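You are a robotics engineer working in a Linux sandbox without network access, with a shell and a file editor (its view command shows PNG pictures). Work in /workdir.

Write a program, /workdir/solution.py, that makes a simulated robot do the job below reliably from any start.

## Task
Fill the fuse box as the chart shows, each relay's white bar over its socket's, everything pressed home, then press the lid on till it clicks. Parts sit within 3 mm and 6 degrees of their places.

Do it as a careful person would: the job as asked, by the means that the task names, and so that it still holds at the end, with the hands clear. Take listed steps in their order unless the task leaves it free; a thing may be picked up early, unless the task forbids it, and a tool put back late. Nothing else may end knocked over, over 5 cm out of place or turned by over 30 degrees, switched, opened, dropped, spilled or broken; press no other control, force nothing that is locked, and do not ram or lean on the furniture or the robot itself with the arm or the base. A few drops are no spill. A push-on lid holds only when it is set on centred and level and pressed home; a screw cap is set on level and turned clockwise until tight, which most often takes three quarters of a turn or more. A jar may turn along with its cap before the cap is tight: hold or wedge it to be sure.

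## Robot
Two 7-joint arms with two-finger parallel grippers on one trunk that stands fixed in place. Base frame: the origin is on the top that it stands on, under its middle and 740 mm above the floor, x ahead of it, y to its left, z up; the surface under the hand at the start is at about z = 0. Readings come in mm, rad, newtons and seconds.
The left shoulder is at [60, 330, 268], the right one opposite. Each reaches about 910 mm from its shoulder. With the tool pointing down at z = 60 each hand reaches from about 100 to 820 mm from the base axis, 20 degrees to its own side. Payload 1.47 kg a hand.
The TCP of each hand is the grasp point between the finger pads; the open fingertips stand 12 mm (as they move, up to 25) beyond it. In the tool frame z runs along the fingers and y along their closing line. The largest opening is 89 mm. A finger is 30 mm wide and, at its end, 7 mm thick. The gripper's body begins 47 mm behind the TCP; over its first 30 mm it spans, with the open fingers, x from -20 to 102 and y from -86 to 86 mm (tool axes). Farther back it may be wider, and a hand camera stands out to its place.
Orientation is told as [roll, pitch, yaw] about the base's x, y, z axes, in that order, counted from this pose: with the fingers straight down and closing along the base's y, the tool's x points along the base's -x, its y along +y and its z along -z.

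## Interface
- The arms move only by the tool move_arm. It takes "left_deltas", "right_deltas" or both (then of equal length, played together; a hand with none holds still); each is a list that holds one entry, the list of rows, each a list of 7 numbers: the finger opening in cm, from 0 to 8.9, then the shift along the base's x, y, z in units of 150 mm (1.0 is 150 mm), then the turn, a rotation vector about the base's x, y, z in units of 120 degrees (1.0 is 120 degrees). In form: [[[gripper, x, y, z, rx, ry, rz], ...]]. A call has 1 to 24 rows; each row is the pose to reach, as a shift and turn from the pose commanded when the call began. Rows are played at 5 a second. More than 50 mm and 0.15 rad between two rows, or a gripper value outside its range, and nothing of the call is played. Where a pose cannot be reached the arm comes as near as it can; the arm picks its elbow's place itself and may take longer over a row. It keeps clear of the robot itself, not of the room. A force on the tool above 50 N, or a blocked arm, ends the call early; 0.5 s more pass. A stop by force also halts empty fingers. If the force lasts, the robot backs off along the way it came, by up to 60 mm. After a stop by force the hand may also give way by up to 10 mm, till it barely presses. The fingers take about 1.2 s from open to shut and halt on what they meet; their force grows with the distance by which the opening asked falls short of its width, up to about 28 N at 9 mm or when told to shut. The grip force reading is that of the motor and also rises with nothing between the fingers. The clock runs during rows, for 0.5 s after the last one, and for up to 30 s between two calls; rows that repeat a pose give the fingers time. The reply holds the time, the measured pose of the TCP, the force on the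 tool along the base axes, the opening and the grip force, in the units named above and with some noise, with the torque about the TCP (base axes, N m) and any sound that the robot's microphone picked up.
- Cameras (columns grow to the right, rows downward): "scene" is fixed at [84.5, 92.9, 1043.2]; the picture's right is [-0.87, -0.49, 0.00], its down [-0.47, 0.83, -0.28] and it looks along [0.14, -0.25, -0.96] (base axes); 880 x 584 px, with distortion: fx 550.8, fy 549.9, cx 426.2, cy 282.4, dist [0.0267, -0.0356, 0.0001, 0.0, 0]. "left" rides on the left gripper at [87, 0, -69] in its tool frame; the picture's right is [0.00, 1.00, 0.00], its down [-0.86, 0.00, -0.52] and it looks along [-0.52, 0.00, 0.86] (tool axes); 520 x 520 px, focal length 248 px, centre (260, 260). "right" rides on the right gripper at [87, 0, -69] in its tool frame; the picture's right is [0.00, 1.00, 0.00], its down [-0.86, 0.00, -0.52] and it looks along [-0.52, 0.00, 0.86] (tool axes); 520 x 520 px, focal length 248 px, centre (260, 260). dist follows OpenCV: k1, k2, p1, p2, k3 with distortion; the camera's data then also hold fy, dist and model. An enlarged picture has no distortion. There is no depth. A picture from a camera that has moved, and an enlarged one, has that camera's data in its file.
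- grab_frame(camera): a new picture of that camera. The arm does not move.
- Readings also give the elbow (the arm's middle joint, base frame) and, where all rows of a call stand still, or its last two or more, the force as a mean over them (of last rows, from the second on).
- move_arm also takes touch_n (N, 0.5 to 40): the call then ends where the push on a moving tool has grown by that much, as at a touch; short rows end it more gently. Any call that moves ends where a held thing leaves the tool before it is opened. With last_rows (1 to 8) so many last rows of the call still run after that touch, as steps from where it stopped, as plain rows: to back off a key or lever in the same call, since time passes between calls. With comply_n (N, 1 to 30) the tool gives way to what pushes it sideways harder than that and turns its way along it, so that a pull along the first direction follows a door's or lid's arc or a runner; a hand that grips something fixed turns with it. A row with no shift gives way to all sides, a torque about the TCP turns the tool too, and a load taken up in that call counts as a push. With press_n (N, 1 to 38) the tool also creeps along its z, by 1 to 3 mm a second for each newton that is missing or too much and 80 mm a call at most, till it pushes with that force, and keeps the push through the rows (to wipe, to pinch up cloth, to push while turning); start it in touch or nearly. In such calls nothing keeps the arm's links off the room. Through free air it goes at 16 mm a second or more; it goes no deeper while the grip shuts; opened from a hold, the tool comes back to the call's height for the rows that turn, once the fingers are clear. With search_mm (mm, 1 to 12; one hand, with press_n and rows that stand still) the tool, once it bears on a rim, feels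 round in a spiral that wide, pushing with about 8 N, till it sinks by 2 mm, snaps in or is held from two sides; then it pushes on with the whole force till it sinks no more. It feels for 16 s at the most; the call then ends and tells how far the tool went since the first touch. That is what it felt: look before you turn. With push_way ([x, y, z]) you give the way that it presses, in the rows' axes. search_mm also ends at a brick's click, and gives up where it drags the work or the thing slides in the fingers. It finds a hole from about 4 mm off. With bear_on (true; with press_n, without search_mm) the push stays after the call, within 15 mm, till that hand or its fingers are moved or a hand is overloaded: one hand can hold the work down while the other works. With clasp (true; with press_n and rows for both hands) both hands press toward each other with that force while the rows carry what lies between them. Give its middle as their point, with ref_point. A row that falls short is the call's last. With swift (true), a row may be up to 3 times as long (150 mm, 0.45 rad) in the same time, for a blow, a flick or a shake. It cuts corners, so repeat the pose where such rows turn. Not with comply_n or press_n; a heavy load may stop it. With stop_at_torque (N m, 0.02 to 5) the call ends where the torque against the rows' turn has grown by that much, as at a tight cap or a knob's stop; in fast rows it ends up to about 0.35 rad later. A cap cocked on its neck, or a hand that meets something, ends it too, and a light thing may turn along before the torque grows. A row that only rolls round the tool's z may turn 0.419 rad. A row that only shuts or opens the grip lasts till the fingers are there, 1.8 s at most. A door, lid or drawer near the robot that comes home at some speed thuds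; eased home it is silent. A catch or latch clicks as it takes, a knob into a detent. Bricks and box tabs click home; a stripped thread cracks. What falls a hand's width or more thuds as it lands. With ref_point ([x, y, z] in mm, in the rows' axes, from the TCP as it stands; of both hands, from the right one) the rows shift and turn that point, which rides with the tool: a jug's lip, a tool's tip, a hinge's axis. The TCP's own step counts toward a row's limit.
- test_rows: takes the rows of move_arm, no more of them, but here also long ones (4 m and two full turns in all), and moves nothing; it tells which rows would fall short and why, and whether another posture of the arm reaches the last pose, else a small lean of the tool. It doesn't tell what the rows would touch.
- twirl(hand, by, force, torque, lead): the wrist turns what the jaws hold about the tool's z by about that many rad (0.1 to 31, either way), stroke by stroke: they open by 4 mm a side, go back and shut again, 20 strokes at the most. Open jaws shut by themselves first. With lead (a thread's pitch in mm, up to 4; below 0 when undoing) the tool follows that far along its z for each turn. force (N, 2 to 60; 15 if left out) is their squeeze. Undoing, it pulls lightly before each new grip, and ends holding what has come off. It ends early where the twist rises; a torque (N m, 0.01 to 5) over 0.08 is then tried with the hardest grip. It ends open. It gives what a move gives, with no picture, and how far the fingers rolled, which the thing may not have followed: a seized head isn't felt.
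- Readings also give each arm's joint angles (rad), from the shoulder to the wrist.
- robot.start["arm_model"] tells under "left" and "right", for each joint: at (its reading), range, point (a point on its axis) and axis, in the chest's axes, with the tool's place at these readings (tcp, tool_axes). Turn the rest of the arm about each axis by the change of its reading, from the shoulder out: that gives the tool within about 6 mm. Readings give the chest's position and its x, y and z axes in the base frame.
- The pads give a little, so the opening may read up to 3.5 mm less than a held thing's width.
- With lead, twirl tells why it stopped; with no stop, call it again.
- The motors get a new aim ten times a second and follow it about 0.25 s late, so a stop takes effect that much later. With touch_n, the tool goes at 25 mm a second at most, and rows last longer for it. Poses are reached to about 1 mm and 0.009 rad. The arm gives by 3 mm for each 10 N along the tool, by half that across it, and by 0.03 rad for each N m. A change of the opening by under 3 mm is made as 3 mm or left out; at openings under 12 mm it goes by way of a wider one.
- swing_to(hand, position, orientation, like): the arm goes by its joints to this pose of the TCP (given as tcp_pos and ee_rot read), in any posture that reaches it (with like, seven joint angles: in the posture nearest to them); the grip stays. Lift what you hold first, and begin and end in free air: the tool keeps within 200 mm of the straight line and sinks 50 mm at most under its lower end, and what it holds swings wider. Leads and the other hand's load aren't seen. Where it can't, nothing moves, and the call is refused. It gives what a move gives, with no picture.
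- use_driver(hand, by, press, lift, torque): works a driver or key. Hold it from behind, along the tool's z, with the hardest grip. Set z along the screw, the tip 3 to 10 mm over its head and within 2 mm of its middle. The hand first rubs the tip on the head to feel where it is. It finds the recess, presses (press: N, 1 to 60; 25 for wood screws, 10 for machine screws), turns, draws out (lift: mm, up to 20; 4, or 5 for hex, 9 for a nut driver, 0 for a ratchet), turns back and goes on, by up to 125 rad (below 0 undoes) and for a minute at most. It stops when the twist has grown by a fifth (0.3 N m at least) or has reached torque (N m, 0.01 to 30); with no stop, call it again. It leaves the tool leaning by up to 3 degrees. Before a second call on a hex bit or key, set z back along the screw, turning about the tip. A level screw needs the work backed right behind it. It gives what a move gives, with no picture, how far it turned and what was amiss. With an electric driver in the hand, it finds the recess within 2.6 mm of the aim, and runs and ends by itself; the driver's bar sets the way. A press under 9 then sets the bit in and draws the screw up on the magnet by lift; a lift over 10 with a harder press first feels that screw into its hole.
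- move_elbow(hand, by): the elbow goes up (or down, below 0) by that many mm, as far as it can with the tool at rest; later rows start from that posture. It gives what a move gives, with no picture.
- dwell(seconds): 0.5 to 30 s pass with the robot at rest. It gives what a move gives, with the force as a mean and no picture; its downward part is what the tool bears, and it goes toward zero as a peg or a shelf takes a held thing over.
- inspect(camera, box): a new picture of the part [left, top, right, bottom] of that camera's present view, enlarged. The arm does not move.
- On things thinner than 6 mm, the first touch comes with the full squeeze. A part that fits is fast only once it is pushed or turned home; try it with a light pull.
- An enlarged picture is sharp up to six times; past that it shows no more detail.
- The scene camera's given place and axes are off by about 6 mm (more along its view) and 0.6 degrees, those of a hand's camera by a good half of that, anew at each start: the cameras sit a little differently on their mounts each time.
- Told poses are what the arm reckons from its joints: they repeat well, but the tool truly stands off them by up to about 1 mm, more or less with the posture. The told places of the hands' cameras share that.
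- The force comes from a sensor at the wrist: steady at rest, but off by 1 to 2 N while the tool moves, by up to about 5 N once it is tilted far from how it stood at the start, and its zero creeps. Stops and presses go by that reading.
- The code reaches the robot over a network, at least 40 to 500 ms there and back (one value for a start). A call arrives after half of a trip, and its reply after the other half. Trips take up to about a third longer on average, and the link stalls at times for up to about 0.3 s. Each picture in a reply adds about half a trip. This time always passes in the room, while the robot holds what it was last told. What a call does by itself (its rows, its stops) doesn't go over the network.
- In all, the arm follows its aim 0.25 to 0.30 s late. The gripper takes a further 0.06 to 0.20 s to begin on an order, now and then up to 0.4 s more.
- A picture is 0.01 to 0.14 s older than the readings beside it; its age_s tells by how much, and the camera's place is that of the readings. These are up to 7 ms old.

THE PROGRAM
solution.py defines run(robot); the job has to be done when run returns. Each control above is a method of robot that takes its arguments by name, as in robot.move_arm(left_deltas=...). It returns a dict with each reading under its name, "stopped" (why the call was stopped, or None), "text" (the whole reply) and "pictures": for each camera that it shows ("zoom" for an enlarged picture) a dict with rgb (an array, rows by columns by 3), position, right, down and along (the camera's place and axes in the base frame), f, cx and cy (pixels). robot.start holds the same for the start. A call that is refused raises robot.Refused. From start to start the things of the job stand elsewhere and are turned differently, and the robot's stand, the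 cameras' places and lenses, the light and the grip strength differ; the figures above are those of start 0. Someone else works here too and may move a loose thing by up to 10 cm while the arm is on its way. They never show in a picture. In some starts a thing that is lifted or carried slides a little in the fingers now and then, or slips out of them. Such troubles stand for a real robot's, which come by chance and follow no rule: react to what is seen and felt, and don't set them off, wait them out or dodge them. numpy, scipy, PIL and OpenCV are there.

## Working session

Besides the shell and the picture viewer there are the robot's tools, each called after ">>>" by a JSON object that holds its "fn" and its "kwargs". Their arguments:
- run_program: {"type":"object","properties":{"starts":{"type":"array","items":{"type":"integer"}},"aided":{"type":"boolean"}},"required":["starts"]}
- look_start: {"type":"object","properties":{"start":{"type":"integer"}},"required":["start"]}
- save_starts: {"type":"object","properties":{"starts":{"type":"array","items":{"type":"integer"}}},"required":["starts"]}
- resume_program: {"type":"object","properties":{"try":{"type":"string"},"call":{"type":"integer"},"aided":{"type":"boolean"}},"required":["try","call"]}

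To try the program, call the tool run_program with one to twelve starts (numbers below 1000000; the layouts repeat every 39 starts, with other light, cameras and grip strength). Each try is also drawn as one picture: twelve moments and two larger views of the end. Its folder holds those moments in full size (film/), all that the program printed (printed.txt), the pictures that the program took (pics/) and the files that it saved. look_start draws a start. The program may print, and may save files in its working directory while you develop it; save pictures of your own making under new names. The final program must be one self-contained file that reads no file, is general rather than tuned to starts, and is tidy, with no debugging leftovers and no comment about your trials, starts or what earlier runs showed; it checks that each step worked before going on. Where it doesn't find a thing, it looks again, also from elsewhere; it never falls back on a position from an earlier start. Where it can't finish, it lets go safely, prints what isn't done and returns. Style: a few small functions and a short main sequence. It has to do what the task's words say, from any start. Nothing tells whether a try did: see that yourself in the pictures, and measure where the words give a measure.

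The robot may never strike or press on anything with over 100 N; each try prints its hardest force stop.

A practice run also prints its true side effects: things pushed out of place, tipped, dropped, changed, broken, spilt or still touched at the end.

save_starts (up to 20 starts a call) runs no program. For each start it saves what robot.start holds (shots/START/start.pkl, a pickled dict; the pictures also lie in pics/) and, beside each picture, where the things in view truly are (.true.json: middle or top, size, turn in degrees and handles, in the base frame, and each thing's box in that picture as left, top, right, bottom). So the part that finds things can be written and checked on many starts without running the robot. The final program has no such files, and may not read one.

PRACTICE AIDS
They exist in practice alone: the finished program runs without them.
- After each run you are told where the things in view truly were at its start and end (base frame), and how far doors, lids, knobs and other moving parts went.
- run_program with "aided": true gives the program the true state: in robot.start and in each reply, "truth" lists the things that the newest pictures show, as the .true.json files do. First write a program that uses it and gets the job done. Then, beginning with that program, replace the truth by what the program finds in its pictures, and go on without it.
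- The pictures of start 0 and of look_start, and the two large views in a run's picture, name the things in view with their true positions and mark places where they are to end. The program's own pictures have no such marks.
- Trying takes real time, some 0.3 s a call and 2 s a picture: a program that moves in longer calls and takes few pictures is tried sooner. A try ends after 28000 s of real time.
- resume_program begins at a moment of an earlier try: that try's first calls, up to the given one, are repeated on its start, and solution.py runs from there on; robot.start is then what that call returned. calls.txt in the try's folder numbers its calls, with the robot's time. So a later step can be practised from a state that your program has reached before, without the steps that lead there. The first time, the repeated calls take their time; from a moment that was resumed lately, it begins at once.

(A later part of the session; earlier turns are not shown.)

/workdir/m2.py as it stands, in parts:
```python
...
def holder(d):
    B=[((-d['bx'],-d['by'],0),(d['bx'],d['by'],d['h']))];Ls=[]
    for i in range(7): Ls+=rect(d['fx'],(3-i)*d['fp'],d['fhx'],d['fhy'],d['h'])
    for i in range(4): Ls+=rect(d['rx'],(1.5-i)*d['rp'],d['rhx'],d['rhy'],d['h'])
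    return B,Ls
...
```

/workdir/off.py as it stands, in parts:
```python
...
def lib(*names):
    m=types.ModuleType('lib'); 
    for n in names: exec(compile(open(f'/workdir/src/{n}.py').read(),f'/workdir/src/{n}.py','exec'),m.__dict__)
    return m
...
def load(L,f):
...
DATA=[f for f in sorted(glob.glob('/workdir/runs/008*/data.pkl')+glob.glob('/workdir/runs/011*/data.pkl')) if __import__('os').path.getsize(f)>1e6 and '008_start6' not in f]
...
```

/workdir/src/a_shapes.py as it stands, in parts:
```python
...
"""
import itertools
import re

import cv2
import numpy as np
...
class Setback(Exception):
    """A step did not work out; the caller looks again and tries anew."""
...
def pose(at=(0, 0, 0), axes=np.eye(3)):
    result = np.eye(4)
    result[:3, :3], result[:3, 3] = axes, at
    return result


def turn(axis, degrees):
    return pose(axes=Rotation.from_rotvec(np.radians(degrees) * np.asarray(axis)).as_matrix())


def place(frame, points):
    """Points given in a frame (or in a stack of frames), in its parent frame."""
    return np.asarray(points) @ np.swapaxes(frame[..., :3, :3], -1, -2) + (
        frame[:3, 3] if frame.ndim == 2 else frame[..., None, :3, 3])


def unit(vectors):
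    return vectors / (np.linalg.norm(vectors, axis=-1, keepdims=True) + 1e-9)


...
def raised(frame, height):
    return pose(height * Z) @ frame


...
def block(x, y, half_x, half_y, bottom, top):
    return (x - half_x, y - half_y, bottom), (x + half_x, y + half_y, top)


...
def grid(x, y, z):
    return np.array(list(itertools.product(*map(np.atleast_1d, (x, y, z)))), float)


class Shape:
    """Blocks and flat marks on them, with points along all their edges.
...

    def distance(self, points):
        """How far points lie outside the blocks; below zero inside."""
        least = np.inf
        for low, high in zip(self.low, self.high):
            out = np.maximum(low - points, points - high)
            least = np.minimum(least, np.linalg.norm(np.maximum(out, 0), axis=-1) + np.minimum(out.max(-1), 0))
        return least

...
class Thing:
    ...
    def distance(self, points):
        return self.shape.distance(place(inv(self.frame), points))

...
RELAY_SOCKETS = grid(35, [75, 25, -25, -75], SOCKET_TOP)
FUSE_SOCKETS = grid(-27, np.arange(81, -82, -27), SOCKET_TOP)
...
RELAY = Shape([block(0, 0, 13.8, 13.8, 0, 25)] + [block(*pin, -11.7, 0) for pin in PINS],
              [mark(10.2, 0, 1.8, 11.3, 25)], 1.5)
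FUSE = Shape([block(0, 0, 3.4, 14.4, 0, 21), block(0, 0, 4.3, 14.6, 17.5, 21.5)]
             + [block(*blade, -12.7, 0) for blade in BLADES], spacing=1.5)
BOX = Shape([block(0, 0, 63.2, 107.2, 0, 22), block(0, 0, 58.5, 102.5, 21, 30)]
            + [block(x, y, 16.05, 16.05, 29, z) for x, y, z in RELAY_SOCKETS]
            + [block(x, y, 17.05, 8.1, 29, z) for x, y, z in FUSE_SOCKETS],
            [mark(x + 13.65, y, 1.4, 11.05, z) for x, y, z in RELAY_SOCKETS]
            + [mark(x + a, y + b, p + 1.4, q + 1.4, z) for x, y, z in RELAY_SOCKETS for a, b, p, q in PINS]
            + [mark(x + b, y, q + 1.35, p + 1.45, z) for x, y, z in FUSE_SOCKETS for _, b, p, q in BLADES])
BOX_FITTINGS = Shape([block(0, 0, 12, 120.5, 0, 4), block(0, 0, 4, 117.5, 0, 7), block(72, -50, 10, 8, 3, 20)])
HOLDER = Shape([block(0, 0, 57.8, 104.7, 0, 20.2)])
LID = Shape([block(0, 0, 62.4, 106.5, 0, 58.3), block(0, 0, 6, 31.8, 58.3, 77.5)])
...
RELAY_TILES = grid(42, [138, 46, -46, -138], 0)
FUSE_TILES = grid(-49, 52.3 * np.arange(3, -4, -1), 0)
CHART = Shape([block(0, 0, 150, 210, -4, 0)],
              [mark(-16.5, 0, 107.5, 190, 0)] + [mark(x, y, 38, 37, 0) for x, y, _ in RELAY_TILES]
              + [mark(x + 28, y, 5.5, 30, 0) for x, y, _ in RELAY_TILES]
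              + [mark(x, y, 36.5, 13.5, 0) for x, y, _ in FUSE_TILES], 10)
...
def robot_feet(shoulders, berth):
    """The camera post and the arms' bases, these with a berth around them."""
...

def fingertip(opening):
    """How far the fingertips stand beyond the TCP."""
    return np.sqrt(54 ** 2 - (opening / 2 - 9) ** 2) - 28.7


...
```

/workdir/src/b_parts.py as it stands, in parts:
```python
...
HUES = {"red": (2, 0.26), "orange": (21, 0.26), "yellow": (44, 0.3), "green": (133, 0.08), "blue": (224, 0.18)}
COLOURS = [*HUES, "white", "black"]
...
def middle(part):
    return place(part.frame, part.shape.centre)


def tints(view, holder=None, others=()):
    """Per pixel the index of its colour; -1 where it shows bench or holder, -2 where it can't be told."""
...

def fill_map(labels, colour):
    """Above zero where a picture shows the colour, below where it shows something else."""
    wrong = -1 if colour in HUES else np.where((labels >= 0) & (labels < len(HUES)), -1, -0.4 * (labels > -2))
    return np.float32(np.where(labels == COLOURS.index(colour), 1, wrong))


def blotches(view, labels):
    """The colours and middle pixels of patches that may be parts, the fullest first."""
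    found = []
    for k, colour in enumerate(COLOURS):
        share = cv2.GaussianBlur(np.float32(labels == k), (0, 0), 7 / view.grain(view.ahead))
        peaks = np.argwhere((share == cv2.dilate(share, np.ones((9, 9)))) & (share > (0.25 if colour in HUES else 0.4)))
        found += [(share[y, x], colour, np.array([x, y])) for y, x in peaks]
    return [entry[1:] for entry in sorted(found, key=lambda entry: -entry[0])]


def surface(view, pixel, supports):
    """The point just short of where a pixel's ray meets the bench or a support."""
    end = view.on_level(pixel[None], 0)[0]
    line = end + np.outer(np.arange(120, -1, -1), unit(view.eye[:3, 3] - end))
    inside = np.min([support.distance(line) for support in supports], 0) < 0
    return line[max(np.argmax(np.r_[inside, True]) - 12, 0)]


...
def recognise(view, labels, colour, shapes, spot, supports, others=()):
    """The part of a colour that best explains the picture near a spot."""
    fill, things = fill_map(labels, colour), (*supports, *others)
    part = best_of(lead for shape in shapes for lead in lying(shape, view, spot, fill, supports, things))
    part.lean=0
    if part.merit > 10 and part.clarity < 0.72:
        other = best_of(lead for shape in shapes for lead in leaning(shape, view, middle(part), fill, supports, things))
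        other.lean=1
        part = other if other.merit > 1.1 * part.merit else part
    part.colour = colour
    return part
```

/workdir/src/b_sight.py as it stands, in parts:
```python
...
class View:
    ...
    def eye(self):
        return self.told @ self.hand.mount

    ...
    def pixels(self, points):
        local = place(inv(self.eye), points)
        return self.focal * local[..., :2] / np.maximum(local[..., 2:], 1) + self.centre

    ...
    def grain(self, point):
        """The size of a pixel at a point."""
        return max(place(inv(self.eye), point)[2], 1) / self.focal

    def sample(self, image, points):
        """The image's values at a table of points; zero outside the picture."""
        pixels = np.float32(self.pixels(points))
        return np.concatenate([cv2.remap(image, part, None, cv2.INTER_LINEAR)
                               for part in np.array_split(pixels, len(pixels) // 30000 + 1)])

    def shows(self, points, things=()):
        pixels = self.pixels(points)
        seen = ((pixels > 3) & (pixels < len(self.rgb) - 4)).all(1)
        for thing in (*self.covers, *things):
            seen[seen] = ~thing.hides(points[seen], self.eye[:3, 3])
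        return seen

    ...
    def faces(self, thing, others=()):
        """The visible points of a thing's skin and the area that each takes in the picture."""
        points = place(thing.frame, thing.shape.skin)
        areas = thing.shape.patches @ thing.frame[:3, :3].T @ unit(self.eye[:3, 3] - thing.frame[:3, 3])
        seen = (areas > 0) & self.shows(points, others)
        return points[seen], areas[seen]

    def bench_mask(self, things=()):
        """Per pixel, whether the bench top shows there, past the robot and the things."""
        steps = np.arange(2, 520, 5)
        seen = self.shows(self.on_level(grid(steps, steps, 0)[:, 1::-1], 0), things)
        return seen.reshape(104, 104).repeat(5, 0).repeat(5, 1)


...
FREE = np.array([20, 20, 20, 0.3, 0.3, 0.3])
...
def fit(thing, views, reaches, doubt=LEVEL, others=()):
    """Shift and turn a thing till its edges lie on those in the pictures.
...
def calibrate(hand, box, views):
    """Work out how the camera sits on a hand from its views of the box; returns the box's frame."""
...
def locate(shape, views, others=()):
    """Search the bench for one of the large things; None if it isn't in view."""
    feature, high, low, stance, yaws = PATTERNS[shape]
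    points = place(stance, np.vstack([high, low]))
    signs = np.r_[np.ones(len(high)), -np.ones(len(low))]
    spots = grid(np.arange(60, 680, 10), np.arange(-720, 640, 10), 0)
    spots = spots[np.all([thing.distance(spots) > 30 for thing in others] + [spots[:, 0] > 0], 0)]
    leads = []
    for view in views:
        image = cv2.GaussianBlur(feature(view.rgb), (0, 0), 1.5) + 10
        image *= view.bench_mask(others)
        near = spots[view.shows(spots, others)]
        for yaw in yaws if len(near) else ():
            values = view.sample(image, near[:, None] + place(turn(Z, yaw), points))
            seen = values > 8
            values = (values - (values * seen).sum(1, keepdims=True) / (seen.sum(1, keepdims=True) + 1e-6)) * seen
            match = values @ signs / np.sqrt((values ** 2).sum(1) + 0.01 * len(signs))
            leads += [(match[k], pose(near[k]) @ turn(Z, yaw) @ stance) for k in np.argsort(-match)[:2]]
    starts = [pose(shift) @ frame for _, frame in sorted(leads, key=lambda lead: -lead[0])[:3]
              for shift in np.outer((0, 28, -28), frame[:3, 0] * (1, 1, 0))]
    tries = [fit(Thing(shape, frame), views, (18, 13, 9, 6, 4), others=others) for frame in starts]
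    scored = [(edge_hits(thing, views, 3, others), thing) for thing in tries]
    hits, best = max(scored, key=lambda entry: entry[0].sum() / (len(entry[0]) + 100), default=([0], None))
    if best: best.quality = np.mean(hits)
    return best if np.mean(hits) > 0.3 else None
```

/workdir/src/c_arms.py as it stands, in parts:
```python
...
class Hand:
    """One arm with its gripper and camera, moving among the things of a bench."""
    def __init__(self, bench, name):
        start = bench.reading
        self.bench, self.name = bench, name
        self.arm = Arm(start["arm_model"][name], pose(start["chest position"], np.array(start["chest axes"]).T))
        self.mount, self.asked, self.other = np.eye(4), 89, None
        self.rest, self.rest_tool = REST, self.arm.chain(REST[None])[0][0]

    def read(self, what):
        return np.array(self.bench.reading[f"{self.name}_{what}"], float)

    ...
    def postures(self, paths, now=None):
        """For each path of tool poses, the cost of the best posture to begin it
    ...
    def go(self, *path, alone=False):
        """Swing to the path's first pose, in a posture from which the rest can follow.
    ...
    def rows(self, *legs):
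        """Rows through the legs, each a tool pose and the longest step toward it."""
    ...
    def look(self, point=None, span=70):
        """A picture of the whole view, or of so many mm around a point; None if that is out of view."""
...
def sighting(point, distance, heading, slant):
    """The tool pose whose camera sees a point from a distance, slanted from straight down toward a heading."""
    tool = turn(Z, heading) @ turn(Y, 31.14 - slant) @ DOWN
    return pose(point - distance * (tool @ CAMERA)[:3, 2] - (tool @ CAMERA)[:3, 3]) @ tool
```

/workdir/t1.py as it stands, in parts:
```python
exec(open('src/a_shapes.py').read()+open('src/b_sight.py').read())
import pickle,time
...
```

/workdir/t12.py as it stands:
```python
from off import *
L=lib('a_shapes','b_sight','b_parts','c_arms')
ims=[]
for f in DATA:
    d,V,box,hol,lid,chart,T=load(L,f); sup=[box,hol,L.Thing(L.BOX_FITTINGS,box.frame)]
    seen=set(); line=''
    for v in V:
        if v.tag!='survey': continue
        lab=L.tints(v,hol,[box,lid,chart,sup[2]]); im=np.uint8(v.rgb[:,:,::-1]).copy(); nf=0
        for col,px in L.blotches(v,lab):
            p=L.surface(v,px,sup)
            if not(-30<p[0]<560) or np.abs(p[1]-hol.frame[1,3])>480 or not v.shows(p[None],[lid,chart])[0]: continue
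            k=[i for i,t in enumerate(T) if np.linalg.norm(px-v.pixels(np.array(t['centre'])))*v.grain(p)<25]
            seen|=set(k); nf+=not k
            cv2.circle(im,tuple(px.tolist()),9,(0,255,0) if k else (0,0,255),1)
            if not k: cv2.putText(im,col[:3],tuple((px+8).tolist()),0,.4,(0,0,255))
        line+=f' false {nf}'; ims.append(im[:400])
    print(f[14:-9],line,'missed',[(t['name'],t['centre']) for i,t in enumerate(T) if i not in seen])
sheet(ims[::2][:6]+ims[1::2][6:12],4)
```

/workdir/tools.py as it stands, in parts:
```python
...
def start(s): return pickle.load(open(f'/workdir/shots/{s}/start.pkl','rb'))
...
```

View /workdir/v/a.jpg

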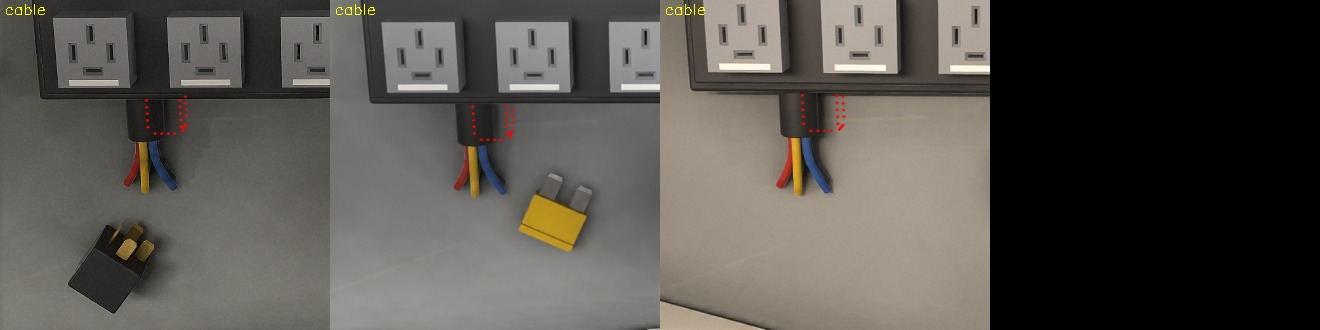

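```bash
cd /workdir; python3 - <<'E'
import re
def sub(f,a,b):
    s=open(f).read(); assert a in s,(f,a); open(f,'w').write(s.replace(a,b))
sub('src/a_shapes.py','block(72, -50, 10, 8, 3, 20)','block(74, -58, 12, 8.5, 3, 20)')
sub('src/a_shapes.py','import itertools\nimport re\n','import itertools\nfrom collections import Counter\nfrom types import SimpleNamespace\n')
sub('src/b_sight.py','    if best: best.quality = np.mean(hits)\n','')
sub('src/b_parts.py','    part.lean=0\n','')
sub('src/b_parts.py','        other.lean=1\n','')
sub('src/a_shapes.py','''    def distance(self, points):
        """How far points lie outside the blocks; below zero inside."""
        least = np.inf
        for low, high in zip(self.low, self.high):
''','''    def distance(self, points):
        """How far points lie outside the blocks, up to 100; below zero inside."""
        least, flat = np.full(points.shape[:-1], 100.0), points.reshape(-1, 3)
        near = ((self.low < flat.max(0) + 100) & (self.high > flat.min(0) - 100)).all(1)
        for low, high in zip(self.low[near], self.high[near]):
''')
sub('src/a_shapes.py','''def fingertip(opening):''','''def fingertip(opening):''')
sub('src/c_arms.py','''        self.mount, self.asked, self.other = np.eye(4), 89, None
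''','''        self.side, self.mount, self.grey = np.sign(self.arm.pivots[0, 1]), np.eye(4), None
        self.asked, self.held, self.other = 89, None, None
''')
E
cat > src/d_bench.py <<'E'


# -------------------------------------------------------------- the bench

class Bench:
    """The robot's hands, and what they know of the things before them."""

    def __init__(self, robot):
        self.robot, self.reading = robot, robot.start
        self.focal = robot.start["pictures"]["left"]["f"]
        self.hands = left, right = [Hand(self, name) for name in ("left", "right")]
        left.other, right.other = right, left
        self.feet, self.seen_feet = (robot_feet([hand.arm.pivots[0] for hand in self.hands], berth) for berth in (25, 0))
        self.box = self.holder = self.lid = self.chart = None
        self.empty, self.seated, self.loose = [], [], []
        self.failed_grasps, self.mirages = [], []

    def ask(self, control, **arguments):
        try:
            return getattr(self.robot, control)(**arguments)
        except self.robot.Refused as refusal:
            raise Setback(f"{control} was refused: {refusal}") from None

    def call(self, control, **arguments):
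        self.reading = self.ask(control, **arguments)

    def large_things(self):
        return [thing for thing in (self.feet, self.box, self.holder, self.lid, self.chart or UNSEEN) if thing]

    def supports(self):
        return [self.box, self.holder, Thing(BOX_FITTINGS, self.box.frame), *self.seated]

    def obstacles(self, but=None):
        return [*self.supports(), self.feet, self.lid, self.chart, *(part for part in self.loose if part is not but)]

    def labels(self, view):
        return tints(view, self.holder, [self.box, self.lid, self.chart, *self.seated])

    def missing(self):
        """How many parts of each shape and colour the empty sockets need beyond the known ones."""
        return Counter((s.shape, s.colour) for s in self.empty) - Counter((p.shape, p.colour) for p in self.loose)


def glance(hands, point, distance, headings, slant):
    """Bring the handiest camera to where it sees a point; returns its hand, or None."""
    tools = [sighting(np.array(point, float), distance, heading, slant) for heading in headings]
    options = [(cost, hand, tool) for hand in hands
               for cost, tool in zip(hand.postures([[tool] for tool in tools])[0], tools) if cost < np.inf]
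    for _, hand, tool in sorted(options, key=lambda option: option[0])[:3]:
        try:
            hand.go(tool)
            return hand
        except Setback as setback:
            print("Trying another view:", setback)
    return None


def find_large_things(bench):
    """Look over the bench for the box, the parts holder and the lid."""
    views = []
    for x, y, heading in ((350, 260, 0), (300, 120, 30), (250, 400, -30)):
        for hand in sorted(bench.hands, key=lambda hand: hand.side * hand.tool[1, 3]):
            if glance([hand], (x, y * hand.side, 0), 480, [heading * hand.side], 15):
                views.append(hand.look())
                hand.grey = np.median(views[-1].rgb[views[-1].bench_mask()], 0) if hand.grey is None else hand.grey
        bench.box = bench.box or locate(BOX, views)
        bench.holder = bench.holder or bench.box and locate(HOLDER, views, [bench.box])
        bench.lid = bench.lid or bench.holder and locate(LID, views, [bench.box, bench.holder])
        if bench.lid and all(hand.grey is not None for hand in bench.hands):
            return
    raise Setback("the box, the holder or the lid is not to be seen")


def tile_colour(view, tile):
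    points = place(tile, grid(np.linspace(-28, 16, 8), np.linspace(-8, 8, 5), 0))
    return colour_at(view, tints(view), points) or (
        "white" if np.median(view.sample(view.rgb, points[None])) > 0.6 * view.hand.grey.mean() else "black")


def read_chart(bench):
    """Find the chart and note the colour that each socket is to take."""
    for shift in (0, 200, -200, 400, -400):
        hand = glance(bench.hands, (600, bench.box.frame[1, 3] / 2 + 50 + shift, 100), 500, [0], 50)
        view = hand and hand.look()
        chart = view and locate(CHART, [view], [bench.box])
        if chart and view.shows(place(chart.frame, np.vstack([RELAY_TILES, FUSE_TILES]))).all():
            view = hand.look(chart.frame[:3, 3], 460)
            fit(chart, [view], (4, 3, 2), FREE)
            slots = [Thing(shape, pose(socket) @ turn(Z, yaw), tile_colour(view, chart.frame @ pose(tile)))
                     for shape, sockets, tiles, yaw in ((RELAY, RELAY_SOCKETS, RELAY_TILES, 0), (FUSE, FUSE_SOCKETS, FUSE_TILES, 90))
                     for socket, tile in zip(sockets, tiles)]
            bench.chart = chart
            return slots
    raise Setback("the chart is not to be seen")


def calibrate_hand(bench, hand):
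    """Learn how a hand's camera sits, and with that the box's exact place."""
    centre, views = place(bench.box.frame, 35 * Z), []
    for heading in (90, -90, 0, 45, -45, 180):
        if len(views) < 3 and glance([hand], centre, 240, [heading], 31):
            views.append(hand.look(centre, 230))
    if len(views) < 2:
        raise Setback(f"the {hand.name} camera gets no two views of the box")
    bench.box.frame = calibrate(hand, bench.box, views)
    return hand.look()


def get_bearings(bench):
    bench.call("move_arm", **{key: rows for hand in bench.hands for key, rows in
                              hand.rows((raised(hand.tool, 60), 15)).items()})
    find_large_things(bench)
    slots = read_chart(bench)
    views = [calibrate_hand(bench, hand) for hand in bench.hands]
    fit(bench.holder, views, (8, 5, 3, 2), others=[bench.box])
    bench.empty = [Thing(slot.shape, bench.box.frame @ slot.frame, slot.colour) for slot in slots]


# ------------------------------------------------------------- the survey

def examine(bench, hand, spot, colour, shapes):
    """Look closely at a spot; returns the part that lies there, or None."""
    view = hand.look(spot, 100)
    if view is None:
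        return None
    labels = bench.labels(view)
    spots = [(found, surface(view, pixel, bench.supports())) for found, pixel in blotches(view, labels)]
    spots = [(np.linalg.norm(at - spot) + 40 * (found != colour), found, at) for found, at in spots
             if np.linalg.norm(at - spot) < 30 and (found == colour or colour == "white" and found in HUES)]
    _, colour, spot = min(spots, key=lambda entry: entry[0], default=(0, colour, spot))
    part = recognise(view, labels, colour, shapes, spot, bench.supports(), [bench.lid, bench.chart])
    if part.merit < 35 or part.clarity < 0.52:
        return None
    part.colour = colour_at(view, labels, view.faces(part, bench.supports())[0]) or colour
    return part


def spot_parts(bench, hand):
    """Add the missing parts that a hand's camera sees to the loose ones."""
    view, tried = hand.look(), []
    for colour, pixel in blotches(view, bench.labels(view)):
        shapes = [shape for shape, wanted in bench.missing() if wanted == colour or colour == "white" and shape is FUSE]
        spot = surface(view, pixel, bench.supports())
        ray = spot + np.outer(np.arange(-20, 50, 2), unit(view.eye[:3, 3] - spot))
        known = [part for part in bench.loose if part.distance(ray).min() < 4]
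        if (not shapes or len(tried) > 20 or any(part.colour == colour or colour not in HUES for part in known)
                or not -45 < spot[0] < 620 or np.linalg.norm(spot - view.ahead) > 420
                or any(np.linalg.norm(spot - other) < 20 and colour == was for was, other in tried + bench.mirages)):
            continue
        tried.append((colour, spot))
        part = examine(bench, hand, spot, colour, {shape for shape, wanted in (
            (slot.shape, slot.colour) for slot in bench.empty) if wanted == colour} | set(shapes))
        if part:
            bench.loose = [other for other in bench.loose if np.linalg.norm(middle(other) - middle(part)) > 12] + [part]


def survey(bench, first=None):
    """Look from one place after another till no part is missing."""
    y = bench.holder.frame[1, 3] - 30
    vantages = [((330, y - 200, 0), 460, [0], 15), ((330, y + 200, 0), 460, [0], 15),
                ((130, y, 0), 380, [90, -90, 180], 25), ((300, y - 100, 0), 360, [90, 135], 15),
                ((300, y + 100, 0), 360, [-90, -135], 15), ((200, y + 300, 0), 400, [90, 45], 30),
                ((200, y - 300, 0), 400, [-90, -45], 30), ((430, y, 0), 400, [0, 45, -45], 20),
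                ((100, y + 150, 0), 330, [180, 135, -135], 30), ((100, y - 150, 0), 330, [180, 135, -135], 30)]
    if first is not None:
        vantages = [(first * (1, 1, 0), 340, range(0, 360, 45), 15)] + vantages
    for vantage in vantages:
        hand = bench.missing() and glance(bench.hands, *vantage)
        if hand:
            spot_parts(bench, hand)
E
cat >> src/a_shapes.py <<'E'


# Where the chart may stand, as long as it has not been seen.
UNSEEN = Thing(Shape([block(700, 0, 200, 900, 0, 270)], spacing=900), np.eye(4))
E
python3 - <<'E'
def sub(f,a,b):
    s=open(f).read(); assert a in s,(f,a); open(f,'w').write(s.replace(a,b))
sub('/workdir/src/b_parts.py','''def fill_map(''','''def colour_at(view, labels, points):
    """The hue that a good share of the points show, or None."""
    x, y = np.int32(view.pixels(points).clip(0, len(labels) - 1)).T
    counts = [np.sum(labels[y, x] == k) for k in range(len(HUES))]
    return COLOURS[np.argmax(counts)] if max(counts) > 0.3 * len(points) else None


def fill_map(''')
sub('/workdir/src/b_parts.py','''        peaks = np.argwhere((share == cv2.dilate(share, np.ones((9, 9)))) & (share > (0.25 if colour in HUES else 0.4)))
''','''        wide = cv2.blur(share, (int(90 / view.grain(view.ahead)),) * 2, borderType=cv2.BORDER_REPLICATE)
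        share -= np.maximum(2 * wide - 0.4, 0)
        peaks = np.argwhere((share == cv2.dilate(share, np.ones((9, 9)))) & (share > (0.25 if colour in HUES else 0.4)))
''')
E
sed -i "s/L=lib('a_shapes','b_sight','b_parts','c_arms')/L=lib('a_shapes','b_sight','b_parts','c_arms','d_bench')/" t12.py; python3 t12.py
cat > t13.py <<'E'
from off import *
L=lib('a_shapes','b_sight','b_parts','c_arms','d_bench')
for f in DATA:
    d,V,box,hol,lid,chart,T=load(L,f)
    v=[v for v in V if v.tag=='chart'][0]; L.fit(chart,[v],(4,3,2),L.FREE)
    tiles=np.vstack([L.RELAY_TILES,L.FUSE_TILES])
    print(f[14:-9],' '.join(L.tile_colour(v,chart.frame@L.pose(t))[:3] for t in tiles),[round(np.median(v.sample(v.rgb,L.place(chart.frame@L.pose(t),L.grid(np.linspace(-28, 16, 8), np.linspace(-8, 8, 5), 0))[None]))/v.hand.grey.mean(),2) for t in tiles[[0,2,10]]],v.shows(L.place(chart.frame,tiles)).all())
E
python3 t13.py
```

```text
008_start1  false 23 false 17 missed []
008_start2  false 33 false 12 missed []
008_start4  false 36 false 14 missed []
008_start5  false 21 false 15 missed []
008_start7  false 24 false 18 missed []
011_start11  false 37 false 18 missed []
011_start19  false 37 false 9 missed []
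011_start25  false 23 false 11 missed []
011_start29  false 29 false 17 missed []
011_start30  false 29 false 11 missed []
011_start33  false 19 false 16 missed []
011_start37  false 32 false 13 missed []
011_start6  false 31 false 9 missed []
008_start1 bla yel bla blu yel red gre blu ora gre whi [np.float32(0.57), np.float32(0.51), np.float32(1.65)] True
008_start2 bla yel bla blu yel red gre blu ora gre whi [np.float32(0.48), np.float32(0.47), np.float32(1.8)] True
008_start4 bla yel bla blu yel red gre blu ora gre whi [np.float32(0.44), np.float32(0.46), np.float32(1.9)] True
008_start5 bla yel bla blu yel red gre blu ora gre whi [np.float32(0.41), np.float32(0.42), np.float32(1.68)] True
008_start7 bla yel bla blu yel red gre blu ora gre whi [np.float32(0.47), np.float32(0.47), np.float32(1.81)] True
011_start11 bla yel bla blu yel red gre blu ora gre whi [np.float32(0.39), np.float32(0.4), np.float32(1.72)] True
011_start19 bla yel bla blu yel red gre blu ora gre whi [np.float32(0.42), np.float32(0.44), np.float32(1.72)] True
011_start25 bla yel bla blu yel red gre blu ora gre whi [np.float32(0.47), np.float32(0.49), np.float32(1.91)] True
011_start29 bla yel bla blu yel red gre blu ora gre whi [np.float32(0.5), np.float32(0.51), np.float32(1.99)] True
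011_start30 bla yel bla blu yel red gre blu ora gre whi [np.float32(0.41), np.float32(0.43), np.float32(1.8)] True
011_start33 bla yel bla blu yel red gre blu ora gre whi [np.float32(0.47), np.float32(0.46), np.float32(1.73)] True
011_start37 bla yel bla blu yel red gre blu ora gre whi [np.float32(0.4), np.float32(0.41), np.float32(1.69)] True
011_start6 bla yel bla blu yel red gre blu ora gre whi [np.float32(0.44), np.float32(0.46), np.float32(1.71)] True
```

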